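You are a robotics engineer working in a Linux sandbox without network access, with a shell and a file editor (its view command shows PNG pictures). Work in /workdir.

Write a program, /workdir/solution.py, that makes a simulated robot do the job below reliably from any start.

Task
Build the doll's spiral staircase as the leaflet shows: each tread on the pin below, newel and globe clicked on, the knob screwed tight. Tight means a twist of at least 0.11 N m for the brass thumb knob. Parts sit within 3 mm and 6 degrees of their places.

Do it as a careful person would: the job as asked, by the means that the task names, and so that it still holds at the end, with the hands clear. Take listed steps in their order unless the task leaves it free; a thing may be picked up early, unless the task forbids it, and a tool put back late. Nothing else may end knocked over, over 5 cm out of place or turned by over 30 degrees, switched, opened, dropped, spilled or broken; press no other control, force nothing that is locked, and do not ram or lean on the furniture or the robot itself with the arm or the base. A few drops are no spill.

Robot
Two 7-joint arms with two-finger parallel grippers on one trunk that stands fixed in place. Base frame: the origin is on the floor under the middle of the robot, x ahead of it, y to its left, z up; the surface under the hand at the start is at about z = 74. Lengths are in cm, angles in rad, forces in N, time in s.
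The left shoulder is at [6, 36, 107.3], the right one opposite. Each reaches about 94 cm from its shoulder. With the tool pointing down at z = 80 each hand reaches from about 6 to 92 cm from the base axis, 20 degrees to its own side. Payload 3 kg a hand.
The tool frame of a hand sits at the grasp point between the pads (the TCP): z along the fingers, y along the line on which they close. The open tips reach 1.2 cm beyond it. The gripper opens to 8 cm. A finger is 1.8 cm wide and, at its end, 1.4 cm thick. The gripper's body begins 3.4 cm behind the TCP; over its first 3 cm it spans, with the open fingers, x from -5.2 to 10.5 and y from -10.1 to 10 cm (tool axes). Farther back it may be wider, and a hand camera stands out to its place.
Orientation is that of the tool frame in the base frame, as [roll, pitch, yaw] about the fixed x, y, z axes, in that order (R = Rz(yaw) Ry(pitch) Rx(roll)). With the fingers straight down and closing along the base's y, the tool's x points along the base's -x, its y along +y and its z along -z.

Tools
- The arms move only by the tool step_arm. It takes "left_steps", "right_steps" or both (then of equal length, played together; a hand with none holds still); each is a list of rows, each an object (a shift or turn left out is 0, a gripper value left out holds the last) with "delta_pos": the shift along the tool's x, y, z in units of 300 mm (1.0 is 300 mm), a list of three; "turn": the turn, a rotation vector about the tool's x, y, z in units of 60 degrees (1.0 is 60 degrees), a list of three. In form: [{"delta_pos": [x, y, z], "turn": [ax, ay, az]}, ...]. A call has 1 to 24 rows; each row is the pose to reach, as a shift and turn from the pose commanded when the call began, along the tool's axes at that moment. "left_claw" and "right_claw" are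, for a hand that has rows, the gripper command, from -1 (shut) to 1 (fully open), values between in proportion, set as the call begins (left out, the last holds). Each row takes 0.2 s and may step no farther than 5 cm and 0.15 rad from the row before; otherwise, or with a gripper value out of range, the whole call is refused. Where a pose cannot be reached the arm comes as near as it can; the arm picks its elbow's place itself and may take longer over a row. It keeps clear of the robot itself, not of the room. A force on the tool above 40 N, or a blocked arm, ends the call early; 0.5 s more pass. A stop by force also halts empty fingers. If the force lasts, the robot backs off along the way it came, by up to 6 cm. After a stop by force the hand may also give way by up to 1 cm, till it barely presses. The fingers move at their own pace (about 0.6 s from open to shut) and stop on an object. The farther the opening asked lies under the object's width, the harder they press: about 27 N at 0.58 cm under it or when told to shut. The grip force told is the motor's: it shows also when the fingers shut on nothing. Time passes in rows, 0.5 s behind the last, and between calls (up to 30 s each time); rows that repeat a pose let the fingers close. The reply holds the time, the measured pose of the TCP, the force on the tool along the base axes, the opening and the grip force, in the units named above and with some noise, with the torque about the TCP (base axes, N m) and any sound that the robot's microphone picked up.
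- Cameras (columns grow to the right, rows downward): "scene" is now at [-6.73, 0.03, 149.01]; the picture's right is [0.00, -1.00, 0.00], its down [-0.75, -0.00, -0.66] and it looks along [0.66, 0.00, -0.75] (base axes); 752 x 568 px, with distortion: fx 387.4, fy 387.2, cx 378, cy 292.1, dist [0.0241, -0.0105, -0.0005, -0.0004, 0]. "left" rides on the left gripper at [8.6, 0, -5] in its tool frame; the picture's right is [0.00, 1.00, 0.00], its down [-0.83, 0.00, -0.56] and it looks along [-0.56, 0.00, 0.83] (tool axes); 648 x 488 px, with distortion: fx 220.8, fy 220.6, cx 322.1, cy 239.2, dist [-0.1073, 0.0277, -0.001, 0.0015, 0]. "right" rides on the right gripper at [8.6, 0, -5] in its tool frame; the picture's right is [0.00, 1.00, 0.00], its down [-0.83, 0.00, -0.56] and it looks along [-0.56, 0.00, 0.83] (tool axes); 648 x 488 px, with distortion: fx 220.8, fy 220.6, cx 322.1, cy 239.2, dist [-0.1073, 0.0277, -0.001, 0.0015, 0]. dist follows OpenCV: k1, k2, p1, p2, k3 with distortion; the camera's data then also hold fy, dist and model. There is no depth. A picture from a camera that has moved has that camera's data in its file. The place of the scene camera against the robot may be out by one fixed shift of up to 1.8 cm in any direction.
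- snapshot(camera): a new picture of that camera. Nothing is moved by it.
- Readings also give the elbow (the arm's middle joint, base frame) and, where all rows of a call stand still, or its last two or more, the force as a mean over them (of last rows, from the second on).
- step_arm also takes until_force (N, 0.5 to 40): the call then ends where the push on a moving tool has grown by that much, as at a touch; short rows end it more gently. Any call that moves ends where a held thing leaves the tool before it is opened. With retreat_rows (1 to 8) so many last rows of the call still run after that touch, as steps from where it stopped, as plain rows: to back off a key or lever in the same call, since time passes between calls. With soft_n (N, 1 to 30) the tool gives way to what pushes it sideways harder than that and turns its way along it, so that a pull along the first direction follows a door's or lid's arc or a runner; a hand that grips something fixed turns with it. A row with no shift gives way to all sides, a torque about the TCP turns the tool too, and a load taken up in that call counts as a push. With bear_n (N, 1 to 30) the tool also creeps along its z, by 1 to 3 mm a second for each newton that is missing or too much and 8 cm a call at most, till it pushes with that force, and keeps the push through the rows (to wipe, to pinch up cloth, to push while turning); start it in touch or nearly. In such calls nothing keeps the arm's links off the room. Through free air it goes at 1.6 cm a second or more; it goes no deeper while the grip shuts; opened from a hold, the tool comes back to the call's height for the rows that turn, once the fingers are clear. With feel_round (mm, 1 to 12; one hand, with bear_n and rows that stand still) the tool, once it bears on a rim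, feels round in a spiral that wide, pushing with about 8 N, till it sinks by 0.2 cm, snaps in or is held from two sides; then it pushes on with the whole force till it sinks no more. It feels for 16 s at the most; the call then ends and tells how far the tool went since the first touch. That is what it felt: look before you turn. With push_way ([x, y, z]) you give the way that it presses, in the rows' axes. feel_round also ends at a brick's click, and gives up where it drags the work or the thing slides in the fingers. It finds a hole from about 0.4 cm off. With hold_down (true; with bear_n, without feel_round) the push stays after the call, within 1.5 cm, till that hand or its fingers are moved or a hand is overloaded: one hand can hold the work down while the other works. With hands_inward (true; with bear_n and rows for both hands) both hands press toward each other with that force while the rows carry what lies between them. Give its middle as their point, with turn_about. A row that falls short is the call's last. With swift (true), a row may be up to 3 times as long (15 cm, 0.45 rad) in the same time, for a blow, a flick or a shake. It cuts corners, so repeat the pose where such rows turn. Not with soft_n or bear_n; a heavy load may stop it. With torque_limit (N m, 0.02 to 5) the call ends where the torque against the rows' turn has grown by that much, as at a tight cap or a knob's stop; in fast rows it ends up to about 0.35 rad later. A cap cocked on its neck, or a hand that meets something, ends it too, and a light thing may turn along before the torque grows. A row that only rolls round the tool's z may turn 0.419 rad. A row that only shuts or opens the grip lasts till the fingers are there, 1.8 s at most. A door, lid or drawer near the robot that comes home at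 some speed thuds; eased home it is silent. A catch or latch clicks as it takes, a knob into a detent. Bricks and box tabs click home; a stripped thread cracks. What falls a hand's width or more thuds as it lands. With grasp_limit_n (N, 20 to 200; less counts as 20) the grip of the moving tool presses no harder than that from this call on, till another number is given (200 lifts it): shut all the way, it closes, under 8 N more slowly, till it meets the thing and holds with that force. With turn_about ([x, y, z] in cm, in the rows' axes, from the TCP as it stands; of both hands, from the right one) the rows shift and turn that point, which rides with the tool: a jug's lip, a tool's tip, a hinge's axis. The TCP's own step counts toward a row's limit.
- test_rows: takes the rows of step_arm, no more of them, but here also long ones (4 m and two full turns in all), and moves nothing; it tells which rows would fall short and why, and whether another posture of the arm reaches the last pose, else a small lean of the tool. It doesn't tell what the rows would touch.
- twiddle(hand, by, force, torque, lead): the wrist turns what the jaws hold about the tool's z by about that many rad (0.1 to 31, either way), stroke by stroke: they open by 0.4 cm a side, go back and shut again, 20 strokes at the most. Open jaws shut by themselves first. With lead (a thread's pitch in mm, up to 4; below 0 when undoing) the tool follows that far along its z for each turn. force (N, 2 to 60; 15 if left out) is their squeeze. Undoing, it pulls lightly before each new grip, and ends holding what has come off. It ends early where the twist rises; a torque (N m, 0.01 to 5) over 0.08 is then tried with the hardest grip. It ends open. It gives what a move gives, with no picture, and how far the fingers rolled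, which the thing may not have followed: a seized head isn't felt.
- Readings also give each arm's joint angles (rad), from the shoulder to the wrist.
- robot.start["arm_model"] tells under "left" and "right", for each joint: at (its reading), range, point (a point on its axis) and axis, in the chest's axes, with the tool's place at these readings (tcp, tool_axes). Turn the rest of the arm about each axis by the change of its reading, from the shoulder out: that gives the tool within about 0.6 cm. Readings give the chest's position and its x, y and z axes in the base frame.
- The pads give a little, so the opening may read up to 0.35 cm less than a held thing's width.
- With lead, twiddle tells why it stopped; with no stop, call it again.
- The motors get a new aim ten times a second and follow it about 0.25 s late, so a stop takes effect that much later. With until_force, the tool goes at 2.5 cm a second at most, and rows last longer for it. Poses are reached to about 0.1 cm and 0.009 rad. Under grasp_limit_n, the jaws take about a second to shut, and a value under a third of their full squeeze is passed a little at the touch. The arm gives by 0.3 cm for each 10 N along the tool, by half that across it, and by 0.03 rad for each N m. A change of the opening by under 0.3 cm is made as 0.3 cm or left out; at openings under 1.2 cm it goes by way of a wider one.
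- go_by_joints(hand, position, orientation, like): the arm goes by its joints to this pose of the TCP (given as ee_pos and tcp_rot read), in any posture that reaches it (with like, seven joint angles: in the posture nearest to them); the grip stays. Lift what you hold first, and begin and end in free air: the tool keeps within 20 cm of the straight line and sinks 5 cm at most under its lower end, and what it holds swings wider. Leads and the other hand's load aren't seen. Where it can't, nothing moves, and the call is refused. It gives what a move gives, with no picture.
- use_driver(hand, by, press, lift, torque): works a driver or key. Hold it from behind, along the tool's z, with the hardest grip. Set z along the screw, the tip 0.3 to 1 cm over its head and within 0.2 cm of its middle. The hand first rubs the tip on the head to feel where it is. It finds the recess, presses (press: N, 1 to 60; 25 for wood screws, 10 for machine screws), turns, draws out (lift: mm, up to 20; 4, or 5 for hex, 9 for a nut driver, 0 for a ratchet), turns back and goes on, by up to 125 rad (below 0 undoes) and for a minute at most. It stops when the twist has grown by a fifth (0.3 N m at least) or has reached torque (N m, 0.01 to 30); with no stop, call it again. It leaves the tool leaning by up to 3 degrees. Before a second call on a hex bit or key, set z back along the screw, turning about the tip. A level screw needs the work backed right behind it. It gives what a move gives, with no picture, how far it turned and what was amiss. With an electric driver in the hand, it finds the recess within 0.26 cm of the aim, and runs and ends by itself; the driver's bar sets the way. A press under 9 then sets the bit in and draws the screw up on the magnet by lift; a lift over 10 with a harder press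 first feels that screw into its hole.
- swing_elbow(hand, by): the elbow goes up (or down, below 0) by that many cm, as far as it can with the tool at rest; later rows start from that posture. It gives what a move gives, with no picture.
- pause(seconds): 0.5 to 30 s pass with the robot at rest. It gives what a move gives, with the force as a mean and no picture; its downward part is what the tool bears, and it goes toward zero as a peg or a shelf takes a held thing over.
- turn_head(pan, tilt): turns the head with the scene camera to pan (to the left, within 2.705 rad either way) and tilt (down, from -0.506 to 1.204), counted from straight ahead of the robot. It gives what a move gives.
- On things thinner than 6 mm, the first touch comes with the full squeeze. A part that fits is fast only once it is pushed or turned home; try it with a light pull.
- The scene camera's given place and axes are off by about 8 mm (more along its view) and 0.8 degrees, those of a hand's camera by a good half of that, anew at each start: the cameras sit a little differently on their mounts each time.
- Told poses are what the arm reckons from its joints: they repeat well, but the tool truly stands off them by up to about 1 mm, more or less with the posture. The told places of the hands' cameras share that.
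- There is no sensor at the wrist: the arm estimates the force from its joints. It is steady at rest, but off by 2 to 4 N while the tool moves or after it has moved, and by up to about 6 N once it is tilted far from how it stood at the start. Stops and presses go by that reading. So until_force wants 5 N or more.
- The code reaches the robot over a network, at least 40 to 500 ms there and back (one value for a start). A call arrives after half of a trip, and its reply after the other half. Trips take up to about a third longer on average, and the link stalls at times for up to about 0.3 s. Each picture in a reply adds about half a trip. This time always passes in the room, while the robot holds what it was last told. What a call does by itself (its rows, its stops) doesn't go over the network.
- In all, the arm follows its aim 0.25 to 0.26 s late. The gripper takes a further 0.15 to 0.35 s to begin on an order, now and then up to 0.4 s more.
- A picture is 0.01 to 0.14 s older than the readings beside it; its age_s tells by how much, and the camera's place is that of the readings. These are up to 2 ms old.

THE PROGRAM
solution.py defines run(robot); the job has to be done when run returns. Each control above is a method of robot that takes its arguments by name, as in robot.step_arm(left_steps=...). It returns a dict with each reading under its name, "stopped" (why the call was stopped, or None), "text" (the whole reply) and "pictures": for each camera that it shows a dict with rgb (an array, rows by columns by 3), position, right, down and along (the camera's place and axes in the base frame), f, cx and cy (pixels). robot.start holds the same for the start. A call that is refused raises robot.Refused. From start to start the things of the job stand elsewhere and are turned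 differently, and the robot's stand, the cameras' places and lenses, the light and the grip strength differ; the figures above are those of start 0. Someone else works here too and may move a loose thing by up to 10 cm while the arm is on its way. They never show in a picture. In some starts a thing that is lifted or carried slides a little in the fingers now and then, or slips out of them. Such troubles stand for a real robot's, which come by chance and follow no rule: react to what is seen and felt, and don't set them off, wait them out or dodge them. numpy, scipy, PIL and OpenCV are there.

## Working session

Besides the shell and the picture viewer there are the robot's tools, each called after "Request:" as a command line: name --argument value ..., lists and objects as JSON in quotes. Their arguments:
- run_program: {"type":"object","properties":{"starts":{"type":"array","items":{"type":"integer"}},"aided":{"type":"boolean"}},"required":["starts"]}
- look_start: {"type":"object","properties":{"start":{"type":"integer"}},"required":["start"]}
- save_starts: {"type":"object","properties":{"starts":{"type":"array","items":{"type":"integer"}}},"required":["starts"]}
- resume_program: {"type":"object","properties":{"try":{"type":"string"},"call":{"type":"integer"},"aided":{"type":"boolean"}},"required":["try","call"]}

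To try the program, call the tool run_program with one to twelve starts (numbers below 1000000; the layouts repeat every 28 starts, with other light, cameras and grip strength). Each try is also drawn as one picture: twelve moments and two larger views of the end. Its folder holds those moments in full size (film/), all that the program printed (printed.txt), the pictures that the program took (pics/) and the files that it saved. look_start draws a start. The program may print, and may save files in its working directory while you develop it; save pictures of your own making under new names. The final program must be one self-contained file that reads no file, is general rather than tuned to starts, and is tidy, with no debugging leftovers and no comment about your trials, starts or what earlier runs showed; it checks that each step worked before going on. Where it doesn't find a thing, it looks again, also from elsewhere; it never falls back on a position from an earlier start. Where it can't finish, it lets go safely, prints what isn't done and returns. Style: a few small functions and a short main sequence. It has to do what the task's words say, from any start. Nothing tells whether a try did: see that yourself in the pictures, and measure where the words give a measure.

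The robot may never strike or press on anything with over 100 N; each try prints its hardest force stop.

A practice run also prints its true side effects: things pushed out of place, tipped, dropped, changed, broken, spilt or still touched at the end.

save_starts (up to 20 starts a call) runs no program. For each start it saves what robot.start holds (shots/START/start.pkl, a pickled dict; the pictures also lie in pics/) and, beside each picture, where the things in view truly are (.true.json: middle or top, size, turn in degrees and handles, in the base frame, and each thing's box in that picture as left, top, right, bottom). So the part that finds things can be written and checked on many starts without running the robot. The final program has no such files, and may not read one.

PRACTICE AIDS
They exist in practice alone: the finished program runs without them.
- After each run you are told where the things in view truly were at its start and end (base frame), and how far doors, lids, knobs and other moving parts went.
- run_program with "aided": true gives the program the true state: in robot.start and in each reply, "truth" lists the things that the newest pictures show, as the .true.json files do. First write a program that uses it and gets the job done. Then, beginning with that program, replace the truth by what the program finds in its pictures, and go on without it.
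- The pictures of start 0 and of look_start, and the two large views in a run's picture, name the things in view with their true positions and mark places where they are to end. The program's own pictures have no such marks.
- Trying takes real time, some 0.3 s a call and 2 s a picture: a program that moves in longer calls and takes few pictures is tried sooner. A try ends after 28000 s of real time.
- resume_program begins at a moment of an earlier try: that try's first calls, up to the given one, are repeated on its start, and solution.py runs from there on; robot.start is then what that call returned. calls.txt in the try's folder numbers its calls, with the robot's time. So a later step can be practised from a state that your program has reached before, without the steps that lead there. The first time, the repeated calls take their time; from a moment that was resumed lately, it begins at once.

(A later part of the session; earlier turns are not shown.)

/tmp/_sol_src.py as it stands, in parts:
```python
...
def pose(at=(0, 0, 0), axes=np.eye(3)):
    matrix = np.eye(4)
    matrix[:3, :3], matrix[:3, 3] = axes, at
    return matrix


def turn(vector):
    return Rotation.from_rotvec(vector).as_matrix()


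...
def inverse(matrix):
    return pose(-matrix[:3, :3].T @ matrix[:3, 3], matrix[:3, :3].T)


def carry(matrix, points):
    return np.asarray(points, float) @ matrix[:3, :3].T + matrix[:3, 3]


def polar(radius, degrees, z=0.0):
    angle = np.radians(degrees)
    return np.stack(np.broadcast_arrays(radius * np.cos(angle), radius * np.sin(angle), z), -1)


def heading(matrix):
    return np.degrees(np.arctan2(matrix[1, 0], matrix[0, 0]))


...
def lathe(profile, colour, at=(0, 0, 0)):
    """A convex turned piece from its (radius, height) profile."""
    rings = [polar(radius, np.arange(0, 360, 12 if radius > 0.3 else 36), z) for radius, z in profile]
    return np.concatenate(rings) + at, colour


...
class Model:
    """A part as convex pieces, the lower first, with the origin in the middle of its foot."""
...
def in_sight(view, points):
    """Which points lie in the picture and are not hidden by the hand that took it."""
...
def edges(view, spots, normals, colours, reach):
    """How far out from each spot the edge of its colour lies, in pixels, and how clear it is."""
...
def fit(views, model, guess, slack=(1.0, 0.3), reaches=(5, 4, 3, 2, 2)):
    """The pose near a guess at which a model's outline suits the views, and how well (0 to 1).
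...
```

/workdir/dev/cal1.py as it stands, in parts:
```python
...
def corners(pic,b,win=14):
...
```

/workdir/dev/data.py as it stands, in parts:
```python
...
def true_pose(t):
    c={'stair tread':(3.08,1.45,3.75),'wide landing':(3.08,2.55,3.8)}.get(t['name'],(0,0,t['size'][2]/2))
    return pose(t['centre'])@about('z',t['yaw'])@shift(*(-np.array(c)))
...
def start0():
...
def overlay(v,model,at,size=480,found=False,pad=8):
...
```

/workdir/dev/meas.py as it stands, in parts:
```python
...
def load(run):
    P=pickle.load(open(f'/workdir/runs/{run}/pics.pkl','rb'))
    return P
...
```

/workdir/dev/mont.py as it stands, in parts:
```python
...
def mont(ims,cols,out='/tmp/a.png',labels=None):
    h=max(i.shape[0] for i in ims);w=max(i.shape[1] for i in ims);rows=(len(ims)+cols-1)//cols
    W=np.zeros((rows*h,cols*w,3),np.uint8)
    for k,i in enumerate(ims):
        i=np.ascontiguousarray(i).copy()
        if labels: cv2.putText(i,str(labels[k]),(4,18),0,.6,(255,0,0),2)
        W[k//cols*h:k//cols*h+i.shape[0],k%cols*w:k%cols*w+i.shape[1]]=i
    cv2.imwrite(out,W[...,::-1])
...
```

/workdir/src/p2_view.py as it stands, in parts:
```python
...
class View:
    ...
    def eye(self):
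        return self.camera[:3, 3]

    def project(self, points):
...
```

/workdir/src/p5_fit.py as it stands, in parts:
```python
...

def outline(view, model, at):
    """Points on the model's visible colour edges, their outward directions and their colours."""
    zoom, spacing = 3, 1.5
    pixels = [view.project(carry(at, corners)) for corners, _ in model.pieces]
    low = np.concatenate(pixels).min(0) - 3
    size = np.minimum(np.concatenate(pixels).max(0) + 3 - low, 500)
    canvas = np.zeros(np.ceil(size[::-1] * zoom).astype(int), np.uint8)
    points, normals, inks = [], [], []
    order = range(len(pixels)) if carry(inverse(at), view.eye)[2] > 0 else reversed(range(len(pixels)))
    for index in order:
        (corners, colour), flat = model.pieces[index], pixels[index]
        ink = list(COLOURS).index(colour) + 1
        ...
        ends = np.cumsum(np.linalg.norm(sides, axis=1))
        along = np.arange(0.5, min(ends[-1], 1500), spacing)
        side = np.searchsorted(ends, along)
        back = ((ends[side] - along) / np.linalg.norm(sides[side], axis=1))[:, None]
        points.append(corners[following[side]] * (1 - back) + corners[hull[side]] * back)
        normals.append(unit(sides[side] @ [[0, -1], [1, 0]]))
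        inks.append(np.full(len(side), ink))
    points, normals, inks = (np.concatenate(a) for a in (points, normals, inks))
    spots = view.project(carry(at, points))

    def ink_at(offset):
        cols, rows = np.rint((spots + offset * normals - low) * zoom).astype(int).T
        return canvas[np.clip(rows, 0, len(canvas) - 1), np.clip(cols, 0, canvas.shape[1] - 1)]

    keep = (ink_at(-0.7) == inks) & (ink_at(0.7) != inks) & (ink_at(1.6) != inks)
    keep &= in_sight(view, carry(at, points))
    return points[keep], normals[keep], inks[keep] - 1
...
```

```bash
cd /workdir && cat dev/build.py dev/sol.py dev/data.py dev/mont.py dev/x_survey.py dev/meas.py; ls runs runs/008_start3 start0 start0/pics
```

```text
import glob,sys
def source(extra=None,skip=()):
    s=''.join(open(f).read() for f in sorted(glob.glob('/workdir/src/p*.py')) if not any(k in f for k in skip))
    if extra: s+='\n\n'+open(extra).read()
    return s
if __name__=='__main__':
    open('/workdir/solution.py','w').write(source(sys.argv[1] if len(sys.argv)>1 else None).rstrip()+'\n')
from build import source
open('/tmp/_sol_src.py','w').write(source())
exec(compile(source(),'/tmp/_sol_src.py','exec'))
import pickle,json,time,glob,sys
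from mont import mont
np.set_printoptions(precision=3,suppress=True,linewidth=170)
from sol import *
import os
def survey(path):
    cache=path+'/cal.pkl'
    out,oj=pickle.load(open(path+'/survey.pkl','rb'))
    views=[View(o['pic'],o['hand'],o['tool']) for o in out]
    if os.path.exists(cache): floor,m=pickle.load(open(cache,'rb'))
    else:
        floor,m=calibrate(views,74);pickle.dump((floor,m),open(cache,'wb'))
    T={}
    for v,o in zip(views,out):
        v.correct(m[v.hand]);v.name=o['name']
        for t in o['truth'] or []: T[(t['name'],tuple(t['centre']))]=t
    return views,floor,list(T.values()),oj
MODELS={'stair tread':TREAD,'wide landing':LANDING,'wooden collar':COLLAR,'tiny bay topiary':TOPIARY,'brass thumb knob':KNOB,'newel post':NEWEL}
def true_pose(t):
    c={'stair tread':(3.08,1.45,3.75),'wide landing':(3.08,2.55,3.8)}.get(t['name'],(0,0,t['size'][2]/2))
    return pose(t['centre'])@about('z',t['yaw'])@shift(*(-np.array(c)))
def balanced(views,floor):
    for h in HANDS:
        vs=[v for v in views if v.hand==h]
        if vs:
            c=colour_cast(vs,floor)
            for v in vs:v.balance(c)
    return views
def start0():
    X=np.load('/workdir/dev/cal_start0.npy');V={}
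    for run in ('005_start0','006_start0'):
        for n,p in pickle.load(open(f'/workdir/runs/{run}/pics.pkl','rb')).items():
            if n[0]=='h':continue
            h=p.get('hand') or ('left' if n[0]=='d' else 'right')
            v=View(p,h);A=np.c_[[0,1,0],[-.8264,0,-.563],[-.563,0,.8264]]
            v.tool=v.told@inverse(pose((8.55,0,-5.03),A));v.name=n
            V[n]=v.correct(X[6:12] if h=='right' else X[12:18])
    floor=pose(X[:3]);balanced([v for n,v in V.items() if n[0] in 'rl'],floor)
    for h,k in (('left','l0'),('right','r0')):
        c=colour_cast([v for n,v in V.items() if n[0]==h[0]],floor)
        for v in V.values():
            if v.hand==h:v.balance(c)
    return V,floor
PAL=dict(wood=(255,0,255),white=(255,0,0),mahogany=(0,255,0),clay=(0,255,0),leaf=(255,255,0),brass=(0,0,255),yellow=(0,0,255),shade=(0,255,255))
def overlay(v,model,at,size=480,found=False,pad=8):
    px=v.project(carry(at,model.points));c=(px.min(0)+px.max(0))/2;h=(px.max(0)-px.min(0)).max()/2+pad
    s=size/(2*h);M=np.array([[s,0,size/2-s*c[0]],[0,s,size/2-s*c[1]]])
    im=cv2.warpAffine(np.clip(v.rgb,0,255).astype(np.uint8),M,(size,size),flags=cv2.INTER_CUBIC)
    P,N,Cc=outline(v,model,at)
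    if len(P):
        sp=v.project(carry(at,P))
        if found:
            g,w=edges(v,sp,N,Cc,2)
            for q,ww in zip(sp+g[:,None]*N,w):
                if ww>.25:cv2.circle(im,tuple(np.int32((M@[*q,1])*8)),8,(255,255,255),-1,cv2.LINE_AA,3)
        for q,k in zip(sp,Cc): cv2.circle(im,tuple(np.int32((M@[*q,1])*8)),8,PAL[list(COLOURS)[k]],-1,cv2.LINE_AA,3)
    return im[::-1,::-1]
import pickle,sys,cv2,numpy as np
def mont(ims,cols,out='/tmp/a.png',labels=None):
    h=max(i.shape[0] for i in ims);w=max(i.shape[1] for i in ims);rows=(len(ims)+cols-1)//cols
    W=np.zeros((rows*h,cols*w,3),np.uint8)
    for k,i in enumerate(ims):
        i=np.ascontiguousarray(i).copy()
        if labels: cv2.putText(i,str(labels[k]),(4,18),0,.6,(255,0,0),2)
        W[k//cols*h:k//cols*h+i.shape[0],k%cols*w:k%cols*w+i.shape[1]]=i
    cv2.imwrite(out,W[...,::-1])
if __name__=='__main__':
    P=pickle.load(open(sys.argv[1],'rb'));N=sys.argv[2:]
    mont([P[n]['rgb'][::-1,::-1] for n in N],3,labels=N)
import pickle
CAMERA=np.array([8.6,0,-5.])
def camera_pose(eye,facing,tilt):
    t=tool((0,0,0),facing,tilt); t[:3,3]=np.array(eye)-t[:3,:3]@CAMERA; return t
def run(robot):
    arms={h:Arm(robot,h) for h in HANDS}
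    sc,floor=max((spot_floor(View(p),74) for p in robot.start['pictures'].values()),key=lambda e:e[0])
    c=floor[:3,3]
    out=[]
    def go(a,g):
        j,_,sp=a.postures([g])
        r=a.follow(a.sweep(a.pose,g)+[g])
        d=apart(a.pose,g)
        if d[0]>.3 or r['stopped']: print('OFF',a.hand,g[:3,3],d,sp,r['stopped'],r['text'][-200:])
        out_j.append((a.hand,g,j[0],a.joints,sp[0]))
    out_j=[]
    def snap(a,name):
        r=robot.snapshot(camera=a.hand)
        out.append(dict(name=name,pic=r['pictures'][a.hand],hand=a.hand,tool=a.pose,opening=a.opening,truth=r.get('truth')))
    for a in arms.values():
        g=a.pose.copy();g[2,3]=max(g[2,3],105);a.glide(g)
        go(a,tool((40,42*a.side,108),180))
    for a in arms.values():
        s=a.side
        for name,eye,f,t in [('s',(-24,32,34),180,5),('s',(-10,32,33),180,0),('s',(-10,15,33),180,0),('s',(-24,12,34),180,5),
                             ('c',(-18,0,33),180,25),('c',(-24,2,25),180,-25),('c',(-18,4,21),170,0),('c',(-12,12,21),135,5),('c',(-2,17,21),95,5),('c',(-6,18,33),110,30)]:
            go(a,camera_pose(c+np.array(eye)*[1,s,1],f*s,t)); snap(a,name)
        go(a,tool((40,42*a.side,108),180))
    pickle.dump((out,out_j),open('survey.pkl','wb'))
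    views=[View(o['pic'],o['hand'],o['tool']) for o in out]
    floor,m=calibrate(views,74);print(floor[:3,3],heading(floor),m)
from cal0 import *
from mont import mont
X=np.load('/workdir/dev/cal_start0.npy')
def load(run):
    P=pickle.load(open(f'/workdir/runs/{run}/pics.pkl','rb'))
    return P
def C(p,hand): return corrected(p,X[6:12] if hand[0]=='r' else X[12:18])
def ortho(pic,o,u,v,ur,vr,s,tick=1.):
    """image on plane o+a*u+b*v; a to the right, b upward"""
    a=np.arange(ur[0],ur[1],1/s);b=np.arange(vr[1],vr[0],-1/s);A,B=np.meshgrid(a,b)
    uv=project(pic,np.asarray(o)+A.reshape(-1,1)*np.asarray(u,float)+B.reshape(-1,1)*np.asarray(v,float)).reshape(*A.shape,2).astype(np.float32)
    im=cv2.remap(pic['rgb'],uv[...,0],uv[...,1],cv2.INTER_CUBIC)
    ov=im.copy()
    for t in np.arange(np.ceil(ur[0]/tick),ur[1]/tick)*tick:
        x=int(round((t-ur[0])*s));cv2.line(ov,(x,0),(x,len(b)),(0,255,0),1);cv2.putText(im,'%g'%t,(x+2,len(b)-4),0,.4,(255,0,0),1)
    for t in np.arange(np.ceil(vr[0]/tick),vr[1]/tick)*tick:
        y=int(round((vr[1]-t)*s));cv2.line(ov,(0,y),(len(a),y),(0,255,0),1);cv2.putText(im,'%g'%t,(2,y-2),0,.4,(255,0,0),1)
    return cv2.addWeighted(im,.75,ov,.25,0)
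runs:
003_start5
004_start0
005_start0
006_start0
007_start10
007_start3
007_start5
007_start7
008_start10
008_start14
008_start17
008_start21
008_start3
008_start5

runs/008_start3:
cal.pkl
calls.txt
film
film.png
pics
printed.txt
solution.py
survey.pkl

start0:
pics

start0/pics:
000_left.json
000_left.png
000_right.json
000_right.png
000_scene.json
000_scene.png
```

View /workdir/start0/pics/000_scene.png

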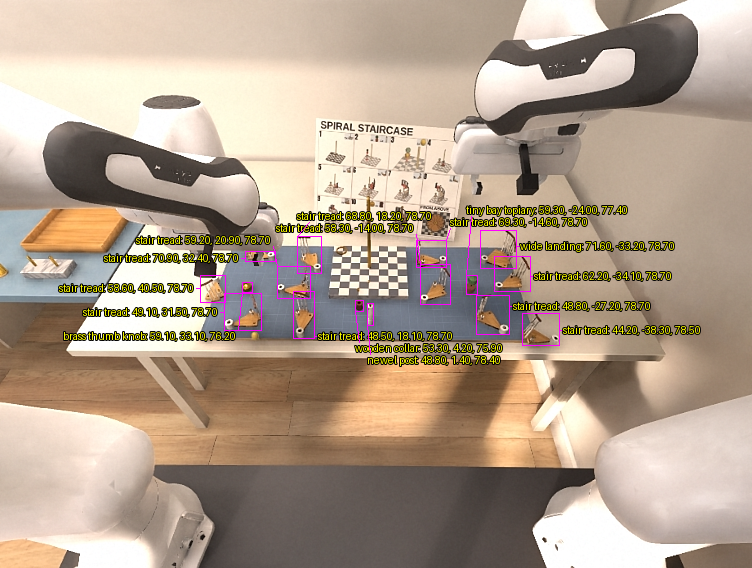

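```bash
cd /workdir/dev && cat > /tmp/t.py <<'E'
import sys;sys.path.insert(0,'/workdir/dev')
from data import *
V,floor=start0()
names=[n for n in V if n[0] in 'abcdg']
mont([cv2.resize(np.uint8(V[n].rgb[::-1,::-1]),(324,244)) for n in names],6,labels=names)
for n in names: print(n,V[n].eye.round(1),V[n].camera[:3,2].round(2))
import json
for t in json.load(open('/workdir/shots/0/pics/000_scene.true.json')) if os.path.exists('/workdir/shots/0/pics/000_scene.true.json') else []: print(t)
E
python /tmp/t.py; ls /workdir/shots/0/pics
```

```text
a0 [ 48.2 -27.3 100.6] [ 0.15 -0.   -0.99]
a1 [ 48.2 -27.3  95.5] [ 0.16 -0.01 -0.99]
a2 [ 42.1 -27.4  92.5] [ 0.4  -0.01 -0.91]
a3 [ 37.9 -27.3  86.5] [ 0.69 -0.01 -0.72]
a4 [ 35.7 -27.3  81.4] [ 0.93 -0.   -0.36]
a5 [ 35.6 -32.2  81.4] [ 0.93 -0.01 -0.36]
a6 [ 33.8 -20.4  81.3] [ 0.93 -0.01 -0.36]
a7 [ 33.6 -38.1  80.3] [ 0.93 -0.01 -0.36]
a8 [ 33.8 -30.3  90.5] [ 0.7  -0.   -0.72]
b0 [33.8  0.5 90.5] [ 0.69 -0.   -0.72]
b1 [37.8  0.7 84.4] [ 0.81 -0.01 -0.59]
b2 [37.7  3.8 80.4] [ 0.93 -0.01 -0.36]
b3 [37.9 -3.3 90.5] [ 0.7  -0.   -0.72]
b4 [48.  -3.4 92.5] [ 0.56 -0.01 -0.83]
b5 [48.1 -8.3 98.5] [ 0.41 -0.   -0.91]
c0 [ 68.1 -33.2  98.6] [ 0.24 -0.   -0.97]
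c1 [ 63.  -33.3  92.4] [ 0.56 -0.01 -0.83]
c2 [ 51.9 -24.2  92.6] [ 0.56 -0.01 -0.83]
d0 [50.  32.9 91.9] [ 0.56 -0.   -0.83]
d1 [34.1 30.  87.8] [ 0.7   0.   -0.72]
d2 [33.2 26.9 79.9] [ 0.93  0.   -0.36]
d3 [36.1 19.9 80.9] [ 0.93 -0.01 -0.36]
d4 [40.  19.8 94.9] [ 0.56  0.   -0.83]
d5 [59.9 12.1 94.8] [ 0.48 -0.29 -0.83]
g0 [40.1 31.8 94.9] [ 0.4   0.   -0.92]
g1 [38.  29.8 87.8] [ 0.41  0.   -0.91]
g2 [33.  29.9 83.9] [ 0.69 -0.   -0.72]
g3 [33.2 29.7 94.8] [ 0.69  0.   -0.72]
g4 [52.  32.9 88.8] [ 0.56  0.   -0.83]
time_s
things
000_left.json
000_left.png
000_left.true.json
000_right.json
000_right.png
000_right.true.json
000_scene.json
000_scene.png
000_scene.true.json
```

View /tmp/a.png

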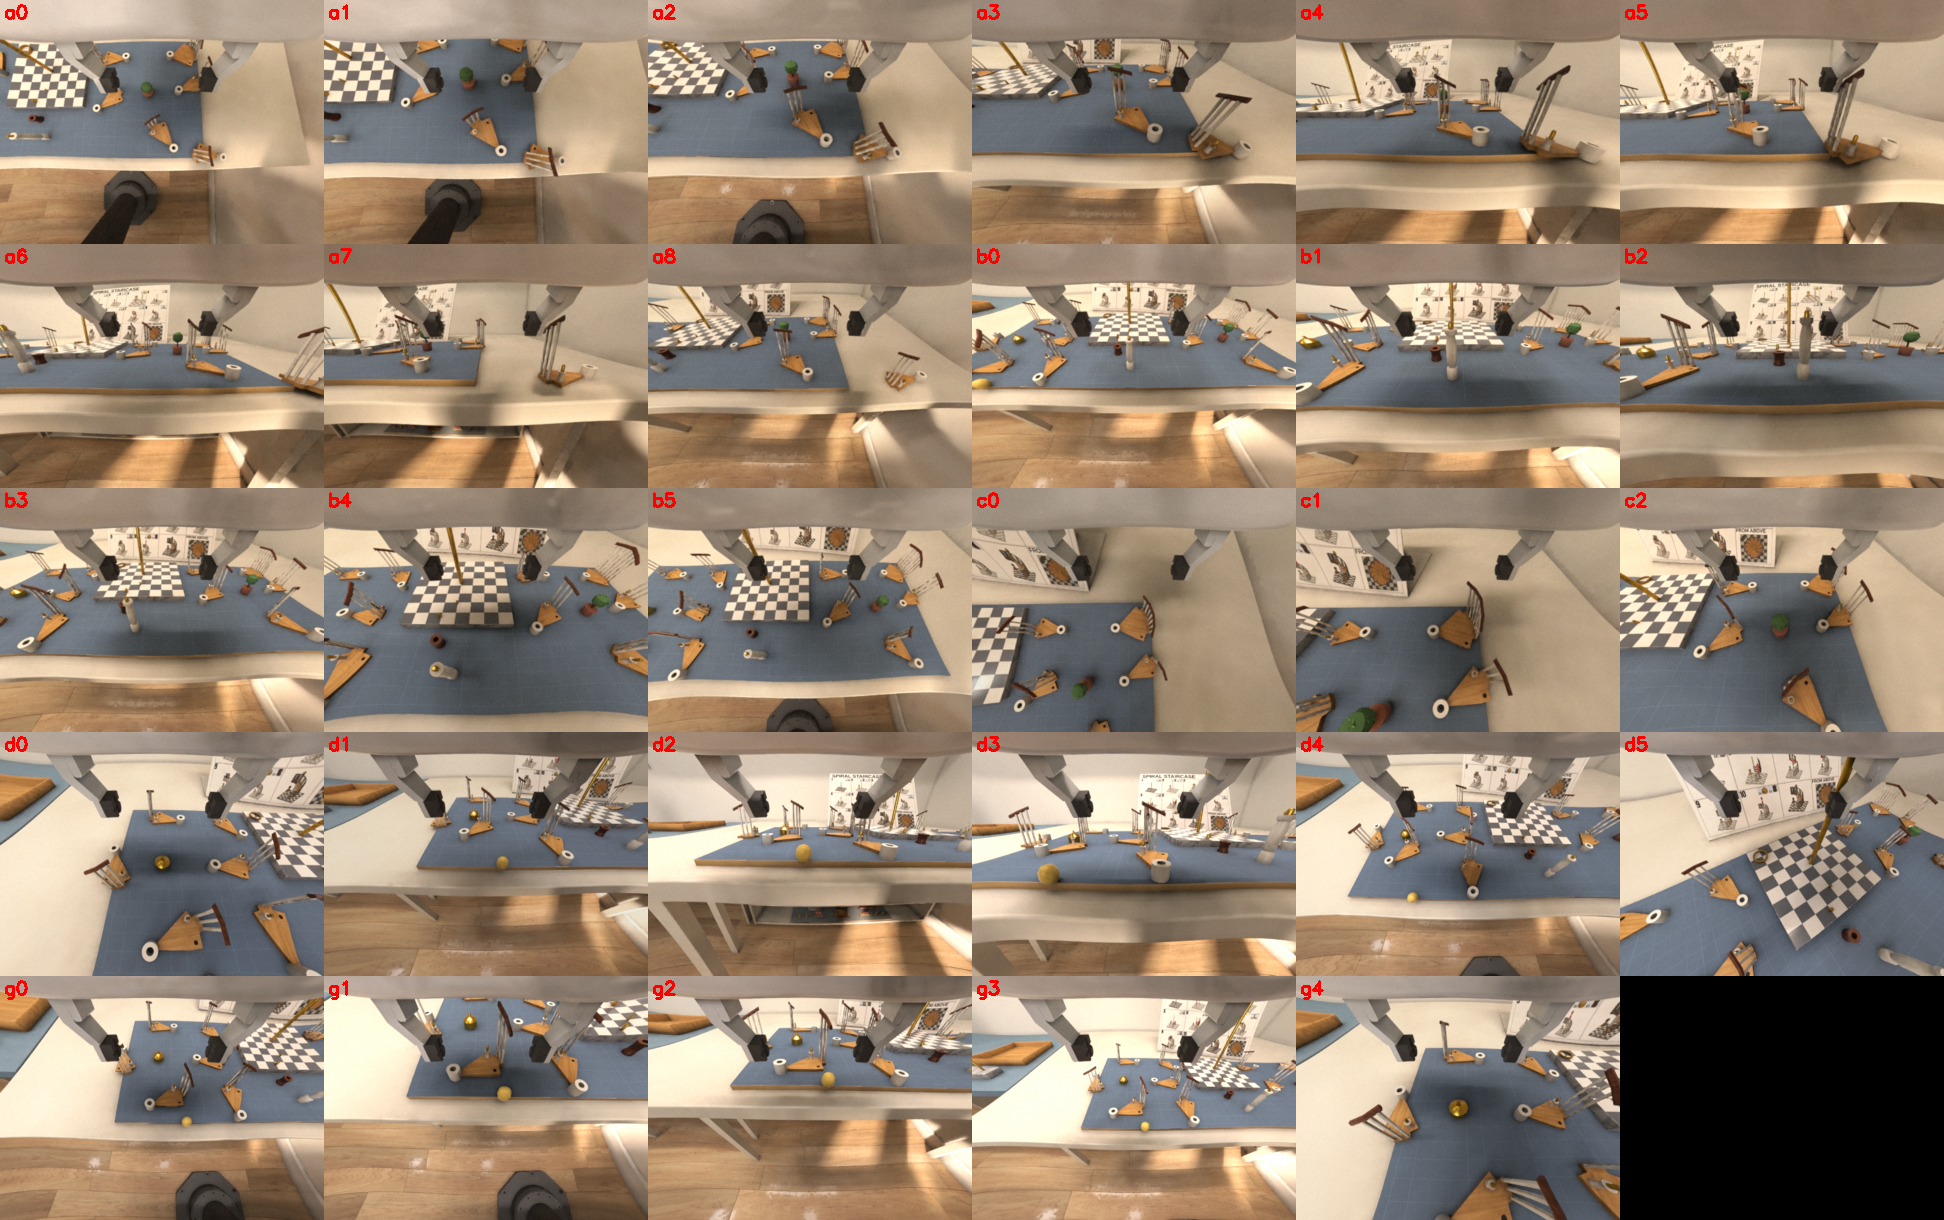

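```bash
cd /workdir && python -c "
import json
d=json.load(open('shots/0/pics/000_scene.true.json'))
for t in d['things']: print(t)
"; ls pics; ls runs/004_start0 runs/005_start0 runs/006_start0
```

```text
{'name': 'stair tread', 'centre': [48.5, 18.1, 78.7], 'size': [8.1, 4.8, 7.5], 'yaw': -17.0, 'tilt': 0, 'foot_top_z': [74.9, 82.4], 'box': [293, 291, 314, 338]}
{'name': 'stair tread', 'centre': [62.2, -34.1, 78.7], 'size': [8.1, 4.8, 7.5], 'yaw': -79.0, 'tilt': 0, 'foot_top_z': [74.9, 82.4], 'box': [494, 256, 530, 291]}
{'name': 'stair tread', 'centre': [49.1, 31.5, 78.7], 'size': [8.1, 4.8, 7.5], 'yaw': -83.0, 'tilt': 0, 'foot_top_z': [74.9, 82.4], 'box': [224, 293, 261, 330]}
{'name': 'stair tread', 'centre': [48.8, -27.2, 78.7], 'size': [8.1, 4.8, 7.5], 'yaw': 23.0, 'tilt': 0, 'foot_top_z': [74.9, 82.4], 'box': [476, 295, 509, 334]}
{'name': 'stair tread', 'centre': [59.2, 20.9, 78.7], 'size': [8.1, 4.8, 7.5], 'yaw': -105.0, 'tilt': 0, 'foot_top_z': [74.9, 82.4], 'box': [277, 266, 310, 298]}
{'name': 'stair tread', 'centre': [58.3, -14.0, 78.7], 'size': [8.1, 4.8, 7.5], 'yaw': -63.0, 'tilt': 0, 'foot_top_z': [74.9, 82.4], 'box': [420, 264, 450, 304]}
{'name': 'stair tread', 'centre': [58.6, 40.5, 78.7], 'size': [8.1, 4.8, 7.5], 'yaw': 178.0, 'tilt': 0, 'foot_top_z': [74.9, 82.4], 'box': [200, 275, 225, 302]}
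{'name': 'stair tread', 'centre': [44.2, -38.3, 78.5], 'size': [8.1, 4.8, 7.5], 'yaw': 64.0, 'tilt': 10, 'foot_top_z': [73.9, 83.0], 'box': [522, 313, 559, 345]}
{'name': 'stair tread', 'centre': [68.8, 18.2, 78.7], 'size': [8.1, 4.8, 7.5], 'yaw': 16.0, 'tilt': 0, 'foot_top_z': [74.9, 82.4], 'box': [297, 236, 321, 273]}
{'name': 'stair tread', 'centre': [69.3, -14.6, 78.7], 'size': [8.1, 4.8, 7.5], 'yaw': 71.0, 'tilt': 0, 'foot_top_z': [74.9, 82.4], 'box': [416, 240, 446, 267]}
{'name': 'stair tread', 'centre': [70.9, 32.4, 78.7], 'size': [8.1, 4.8, 7.5], 'yaw': 60.0, 'tilt': 0, 'foot_top_z': [74.9, 82.4], 'box': [245, 251, 275, 261]}
{'name': 'wide landing', 'centre': [71.6, -33.2, 78.7], 'size': [8.1, 7.0, 7.6], 'yaw': -109.0, 'tilt': 0, 'foot_top_z': [74.9, 82.5], 'box': [480, 230, 516, 268]}
{'name': 'wooden collar', 'centre': [53.3, 4.2, 75.9], 'size': [1.8, 1.8, 2.0], 'yaw': -150.0, 'tilt': 0, 'foot_top_z': [74.9, 76.9], 'box': [355, 300, 363, 311]}
{'name': 'tiny bay topiary', 'centre': [59.3, -24.0, 77.4], 'size': [2.4, 2.4, 5.1], 'yaw': -22.0, 'tilt': 0, 'foot_top_z': [74.9, 80.0], 'box': [466, 275, 477, 294]}
{'name': 'brass thumb knob', 'centre': [59.1, 33.1, 76.2], 'size': [2.5, 2.5, 2.6], 'yaw': 56.0, 'tilt': 0, 'foot_top_z': [74.9, 77.5], 'box': [242, 282, 252, 292]}
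{'name': 'newel post', 'centre': [48.8, 1.4, 78.4], 'size': [1.4, 1.4, 7.0], 'yaw': -90.0, 'tilt': 0, 'foot_top_z': [74.9, 81.9], 'box': [367, 303, 373, 325]}
runs/004_start0:
calls.txt
film
film.png
pics
printed.txt
solution.py

runs/005_start0:
calls.txt
film
film.png
pics
pics.pkl
printed.txt
solution.py

runs/006_start0:
calls.txt
film
film.png
pics
pics.pkl
printed.txt
solution.py
```

```bash
cd /workdir && ls runs/004_start0/pics runs/003_start5/pics | head -60; cat runs/004_start0/calls.txt | head -40
```

```text
runs/003_start5/pics:
000_left.json
000_left.png
000_right.json
000_right.png
000_scene.json
000_scene.png

runs/004_start0/pics:
000_left.json
000_left.png
000_right.json
000_right.png
000_scene.json
000_scene.png
003_right.json
003_right.png
006_right.json
006_right.png
008_right.json
008_right.png
010_right.json
010_right.png
012_right.json
012_right.png
015_right.json
015_right.png
017_right.json
017_right.png
1 1.8 s step_arm
2 4.7 s step_arm
3 4.8 s snapshot
4 6.8 s step_arm
5 6.8 s snapshot
6 8.1 s step_arm
7 8.1 s snapshot
8 9.4 s step_arm
9 9.5 s snapshot
10 10.4 s step_arm
11 10.5 s snapshot
12 12.0 s step_arm
13 12.0 s snapshot
14 14.0 s step_arm
15 14.1 s snapshot
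16 16.6 s step_arm
```

```bash
cd /workdir && python -c "
import cv2,sys
sys.path.insert(0,'dev')
from mont import mont
ims=[cv2.imread(f'runs/004_start0/pics/{n}_right.png')[::-1,::-1,::-1] for n in ('003','006','008','010','012','015')]
mont(ims,3)
"
```

```text
(no output)
```

View /tmp/a.png

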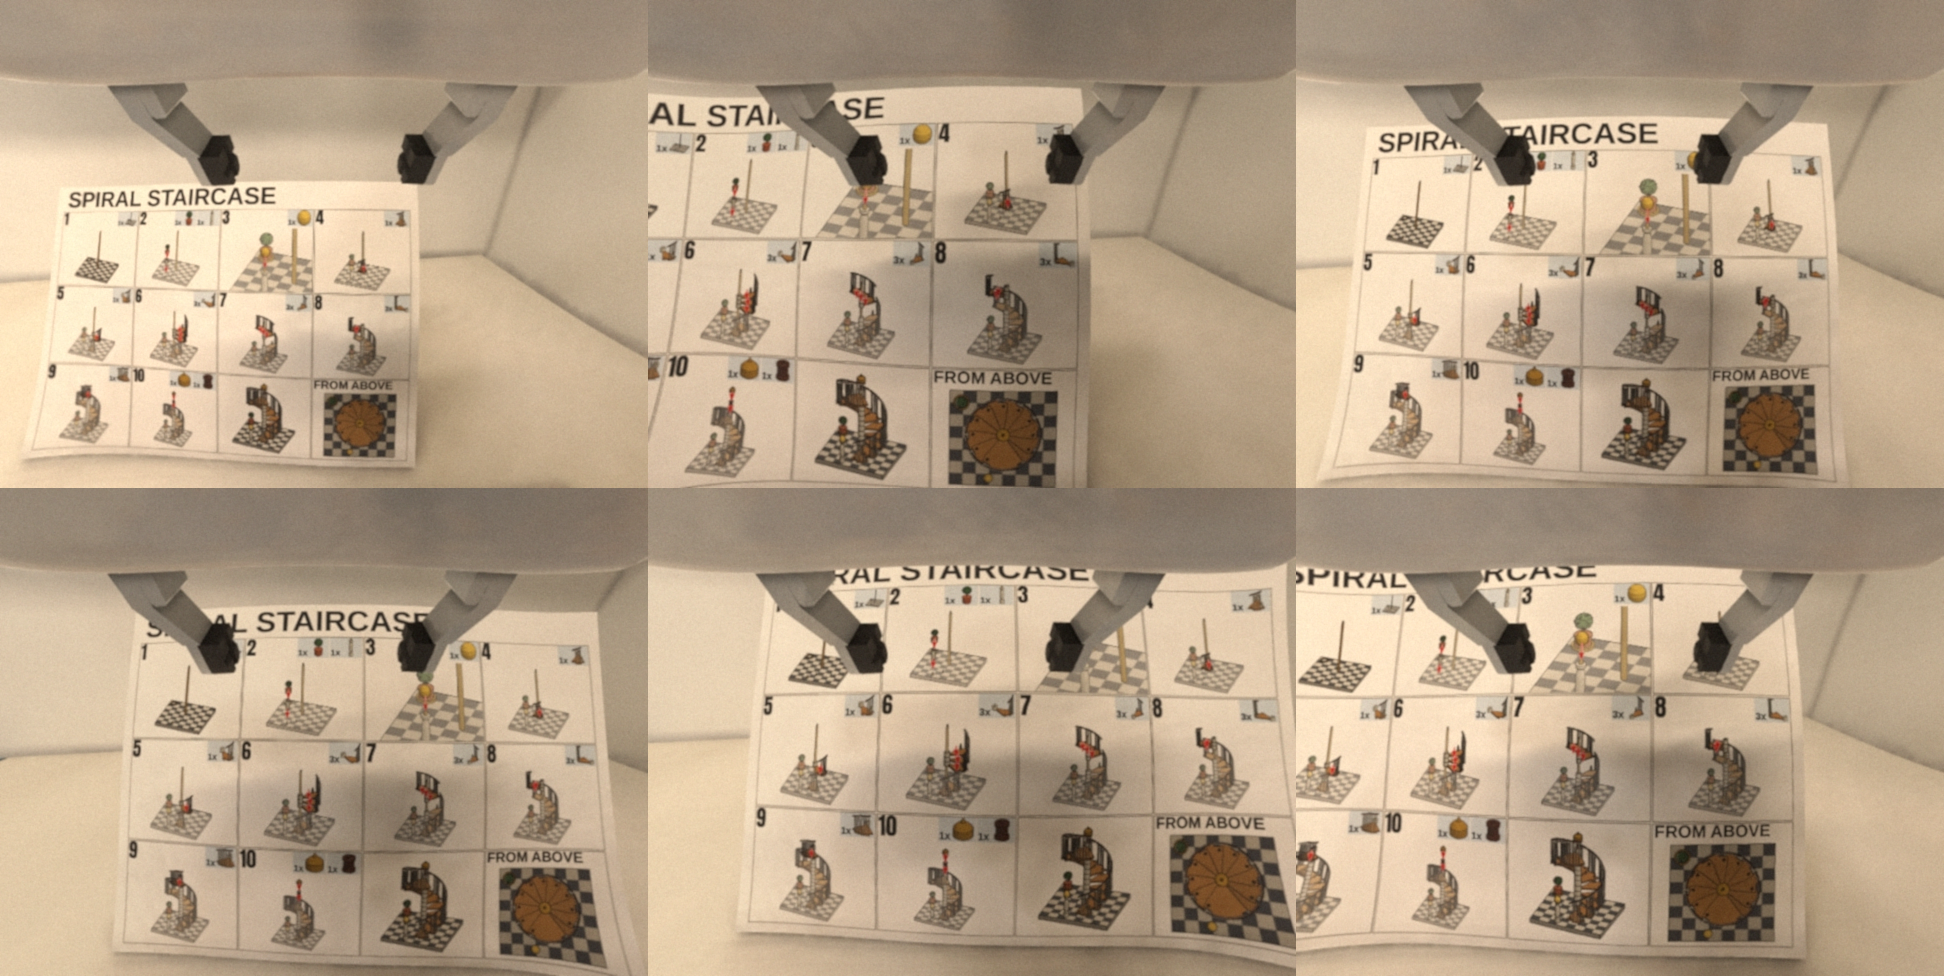

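```bash
cd /workdir/dev && cat > tune.py <<'E'
"""fits model parameters to calibrated views"""
import sys;sys.path.insert(0,'/workdir/dev')
from data import *
import inspect,sol
_s=inspect.getsource(outline).replace('def outline','def outline2').replace('carry(at, corners)','carry(at, corners[:,:3])').replace('carry(at, points)','carry(at, points[:,:3])')
exec(_s)
class Wide: pass
def tune(make,P,cases,sig=None,rounds=(3,2,2,2,2),flat=True,fixed=()):
    """cases: list of [views,pose]"""
    keys=[k for k in P if k not in fixed];P=dict(P);P0=dict(P)
    for reach in rounds:
        m=make(**P);w=Wide();ds=[make(**{**P,k:P[k]+1e-4}) for k in keys]
        w.pieces=[(np.concatenate([c]+[(d.pieces[i][0]-c)*1e4 for d in ds],1),col) for i,(c,col) in enumerate(m.pieces)]
        n=len(keys);N=n+6*len(cases);J=[];G=[];W=[]
        for ci,(views,at) in enumerate(cases):
            for v in views:
                pts,nr,col=outline2(v,w,at)
                if len(pts)<8: continue
                p=pts[:,:3];sp=v.project(carry(at,p));g,wt=edges(v,sp,nr,col,reach)
                j=np.zeros((len(p),N))
                for k in range(n): j[:,k]=((v.project(carry(at,p+1e-3*pts[:,3+3*k:6+3*k]))-sp)*nr).sum(1)*1e3
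                for k,way in enumerate(np.eye(6)): j[:,n+6*ci+k]=((v.project(carry(pose(way[:3]*1e-3+at[:3,3],turn(way[3:]*1e-3)@at[:3,:3]),p))-sp)*nr).sum(1)*1e3
                J.append(j);G.append(g);W.append(wt)
        J,G,W=map(np.concatenate,(J,G,W))
        S=np.r_[[(sig or {}).get(k,.1)**-2 for k in keys],np.tile([1,1,1e6 if flat else 1,1e8 if flat else 10,1e8 if flat else 10,10],len(cases))]
        dr=np.r_[[P[k]-P0[k] for k in keys],np.zeros(6*len(cases))]
        x=np.zeros(N)
        for tol in np.geomspace(.7*reach,.3*reach,5):
            t=W/(1+((G-J@x)/tol)**2)**2
            H=J.T*t@J+np.diag(S);x=np.linalg.solve(H,J.T*t@G-S*dr)
        for i,k in enumerate(keys):P[k]+=x[i]
        for ci,c in enumerate(cases):
            d=x[n+6*ci:n+6*ci+6];c[1]=pose(c[1][:3,3]+d[:3],turn(d[3:])@c[1][:3,:3])
        r=G-J@x
    sd=np.sqrt(np.diag(np.linalg.inv(H)))
    print('rms',np.sqrt(np.sum(t*r*r)/t.sum()),'q',np.mean(W/(1+r**4)),len(r))
    print('  '.join(f'{k}={P[k]:.3f}±{sd[i]:.3f}' for i,k in enumerate(keys)))
    return P
def near(V,at,model,d=20):
    c=carry(at,model.middle)
    return sorted([v for v in V if np.linalg.norm(v.eye-c)<d and in_sight(v,carry(at,model.points)).mean()>.7],key=lambda v:np.linalg.norm(v.eye-c))
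E
cat > /tmp/t.py <<'E'
import sys;sys.path.insert(0,'/workdir/dev')
from tune import *
V,floor=start0();V=list(V.values())
T=json.load(open('/workdir/shots/0/pics/000_scene.true.json'))['things']
def make(th,hub_r,hub_h,bore,hole_r,hole_at,ax,ay,bx,by,cx,cy,dx,dy,ex,ey,fx,fy,gx,gy,l1x,l1y,l2x,l2y,boss_a,boss_R,boss_r,cap_r,cap_z,pin_r,pin_z,b1,b2,b3,bR,br,j1,j2,j3,rR,rw,rh,h0,slope):
    B=polar(boss_R,boss_a);H=lambda a:h0+slope*(a-15)
    bd=lambda c:(np.array([(x,y,z) for x,y in c for z in (0,th)]),'wood')
    pcs=[bd([(ax,ay),(bx,by),(cx,cy),(dx,dy),(ex,ey),(fx,fy),(gx,gy)]),bd([(6.0,l1y-.1),(l1x,l1y),(l2x,l2y),(5.4,2.6)]),
      lathe([(hole_r,th)],'shade',(hole_at,0,0)),lathe([(hub_r,0),(hub_r,hub_h)],'white'),lathe([(bore,hub_h)],'shade'),
      lathe([(boss_r,th),(boss_r,cap_z)],'white',B),lathe([(boss_r,cap_z),(cap_r,1.5)],'white',B),lathe([(pin_r,1.5),(pin_r,pin_z-.15),(.06,pin_z)],'brass',B)]
    pcs+=[lathe([(br,th),(br,H(a)-.15)],'white',polar(bR,a)) for a in (b1,b2,b3)]
    for ends in ((j1,j2),(j2,j3)):
        pcs.append((np.array([polar(rR+r,a,H(a)+z) for a in ends for r in (-rw,rw) for z in (-rh,rh)]),'mahogany'))
    return Model('tread',pcs)
P=dict(th=.42,hub_r=.95,hub_h=1.5,bore=.4,hole_r=.21,hole_at=5.55,ax=.9,ay=-.15,bx=4.9,by=-.72,cx=6.26,cy=-.68,dx=6.3,dy=1.,ex=5.65,ey=2.85,fx=5.1,fy=3.72,gx=.72,gy=.6,l1x=6.88,l1y=1.12,l2x=6.33,l2y=3.0,
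 boss_a=30,boss_R=5.55,boss_r=.27,cap_r=.42,cap_z=1.3,pin_r=.15,pin_z=2.25,b1=11.5,b2=19,b3=26.5,bR=6.72,br=.13,j1=1,j2=15,j3=29,rR=6.72,rw=.17,rh=.16,h0=6.58,slope=.05)
m=make(**P);cases=[]
for t in T:
    if t['name']=='stair tread' and t['tilt']==0:
        at=true_pose(t);at[2,3]=74.9;vs=near(V,at,m,21)
        if len(vs)>=3:
            at,q=fit(vs,m,at,((.5,.5,.001),(1e-4,1e-4,.1)));cases.append([vs,at]);print(t['centre'],len(vs),q,heading(at),t['yaw'],carry(inverse(at),t['centre']))
sig={k:2 for k in 'boss_a b1 b2 b3 j1 j2 j3'.split()};sig['slope']=.01
P=tune(make,P,cases,sig)
m=make(**P)
for vs,at in cases: print(at[:3,3],heading(at))
al=sorted([(np.linalg.norm(v.eye-carry(at,m.middle)),i,v.name,v,at) for i,(vs,at) in enumerate(cases) for v in vs],key=lambda e:e[0])[:12]
mont([overlay(v,m,at,480) for _,_,_,v,at in al],4,labels=[e[2] for e in al])
pickle.dump(P,open('/tmp/P.pkl','wb'))
E
python /tmp/t.py
```

```text
[48.5, 18.1, 78.7] 6 0.27835140125316415 -16.194055101324725 -17.0 [2.712 1.534 3.8  ]
[62.2, -34.1, 78.7] 3 0.32941671955520274 -78.58556004331992 -79.0 [3.104 1.234 3.8  ]
[49.1, 31.5, 78.7] 7 0.2001237586881015 -84.18731540290268 -83.0 [2.752 1.166 3.8  ]
[48.8, -27.2, 78.7] 9 0.35648768335942704 23.49941314986393 23.0 [2.894 1.579 3.8  ]
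[59.2, 20.9, 78.7] 5 0.2393205465905611 -103.29847731297059 -105.0 [2.886 1.347 3.8  ]
[58.3, -14.0, 78.7] 4 0.3614089909892152 -63.99887712278472 -63.0 [2.971 1.228 3.8  ]
[68.8, 18.2, 78.7] 3 0.30268284343819546 15.719051056754909 16.0 [2.961 1.76  3.8  ]
rms 0.333004706723482 q 0.3769102589650456 18009
th=0.528±0.008  hub_r=0.923±0.003  hub_h=1.612±0.005  bore=0.369±0.004  hole_r=0.224±0.009  hole_at=5.563±0.013  ax=0.890±0.096  ay=-0.151±0.018  bx=4.904±0.076  by=-0.715±0.015  cx=6.243±0.018  cy=-0.682±0.021  dx=6.301±0.020  dy=0.999±0.099  ex=5.713±0.058  ey=2.886±0.085  fx=5.121±0.025  fy=3.805±0.020  gx=0.753±0.072  gy=0.577±0.054  l1x=6.934±0.032  l1y=1.065±0.025  l2x=6.412±0.036  l2y=3.130±0.050  boss_a=30.087±0.137  boss_R=5.574±0.009  boss_r=0.275±0.015  cap_r=0.434±0.008  cap_z=1.318±0.064  pin_r=0.127±0.010  pin_z=2.299±0.054  b1=10.985±0.116  b2=17.966±0.115  b3=25.084±0.115  bR=6.878±0.005  br=0.178±0.002  j1=1.405±0.136  j2=14.743±0.270  j3=28.566±0.139  rR=6.872±0.005  rw=0.138±0.003  rh=0.187±0.005  h0=6.558±0.008  slope=0.053±0.001
[45.359 17.448 74.9  ] -15.931992123616483
[ 60.384 -31.303  74.9  ] -78.76781365754081
[47.542 34.202 74.901] -82.62541705388739
[ 46.728 -29.82   74.9  ] 23.62045027414417
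[58.629 23.991 74.9  ] -102.06605699725436
[ 55.823 -11.777  74.9  ] -63.26931517695714
[66.278 15.675 74.901] 16.472381587105712
```

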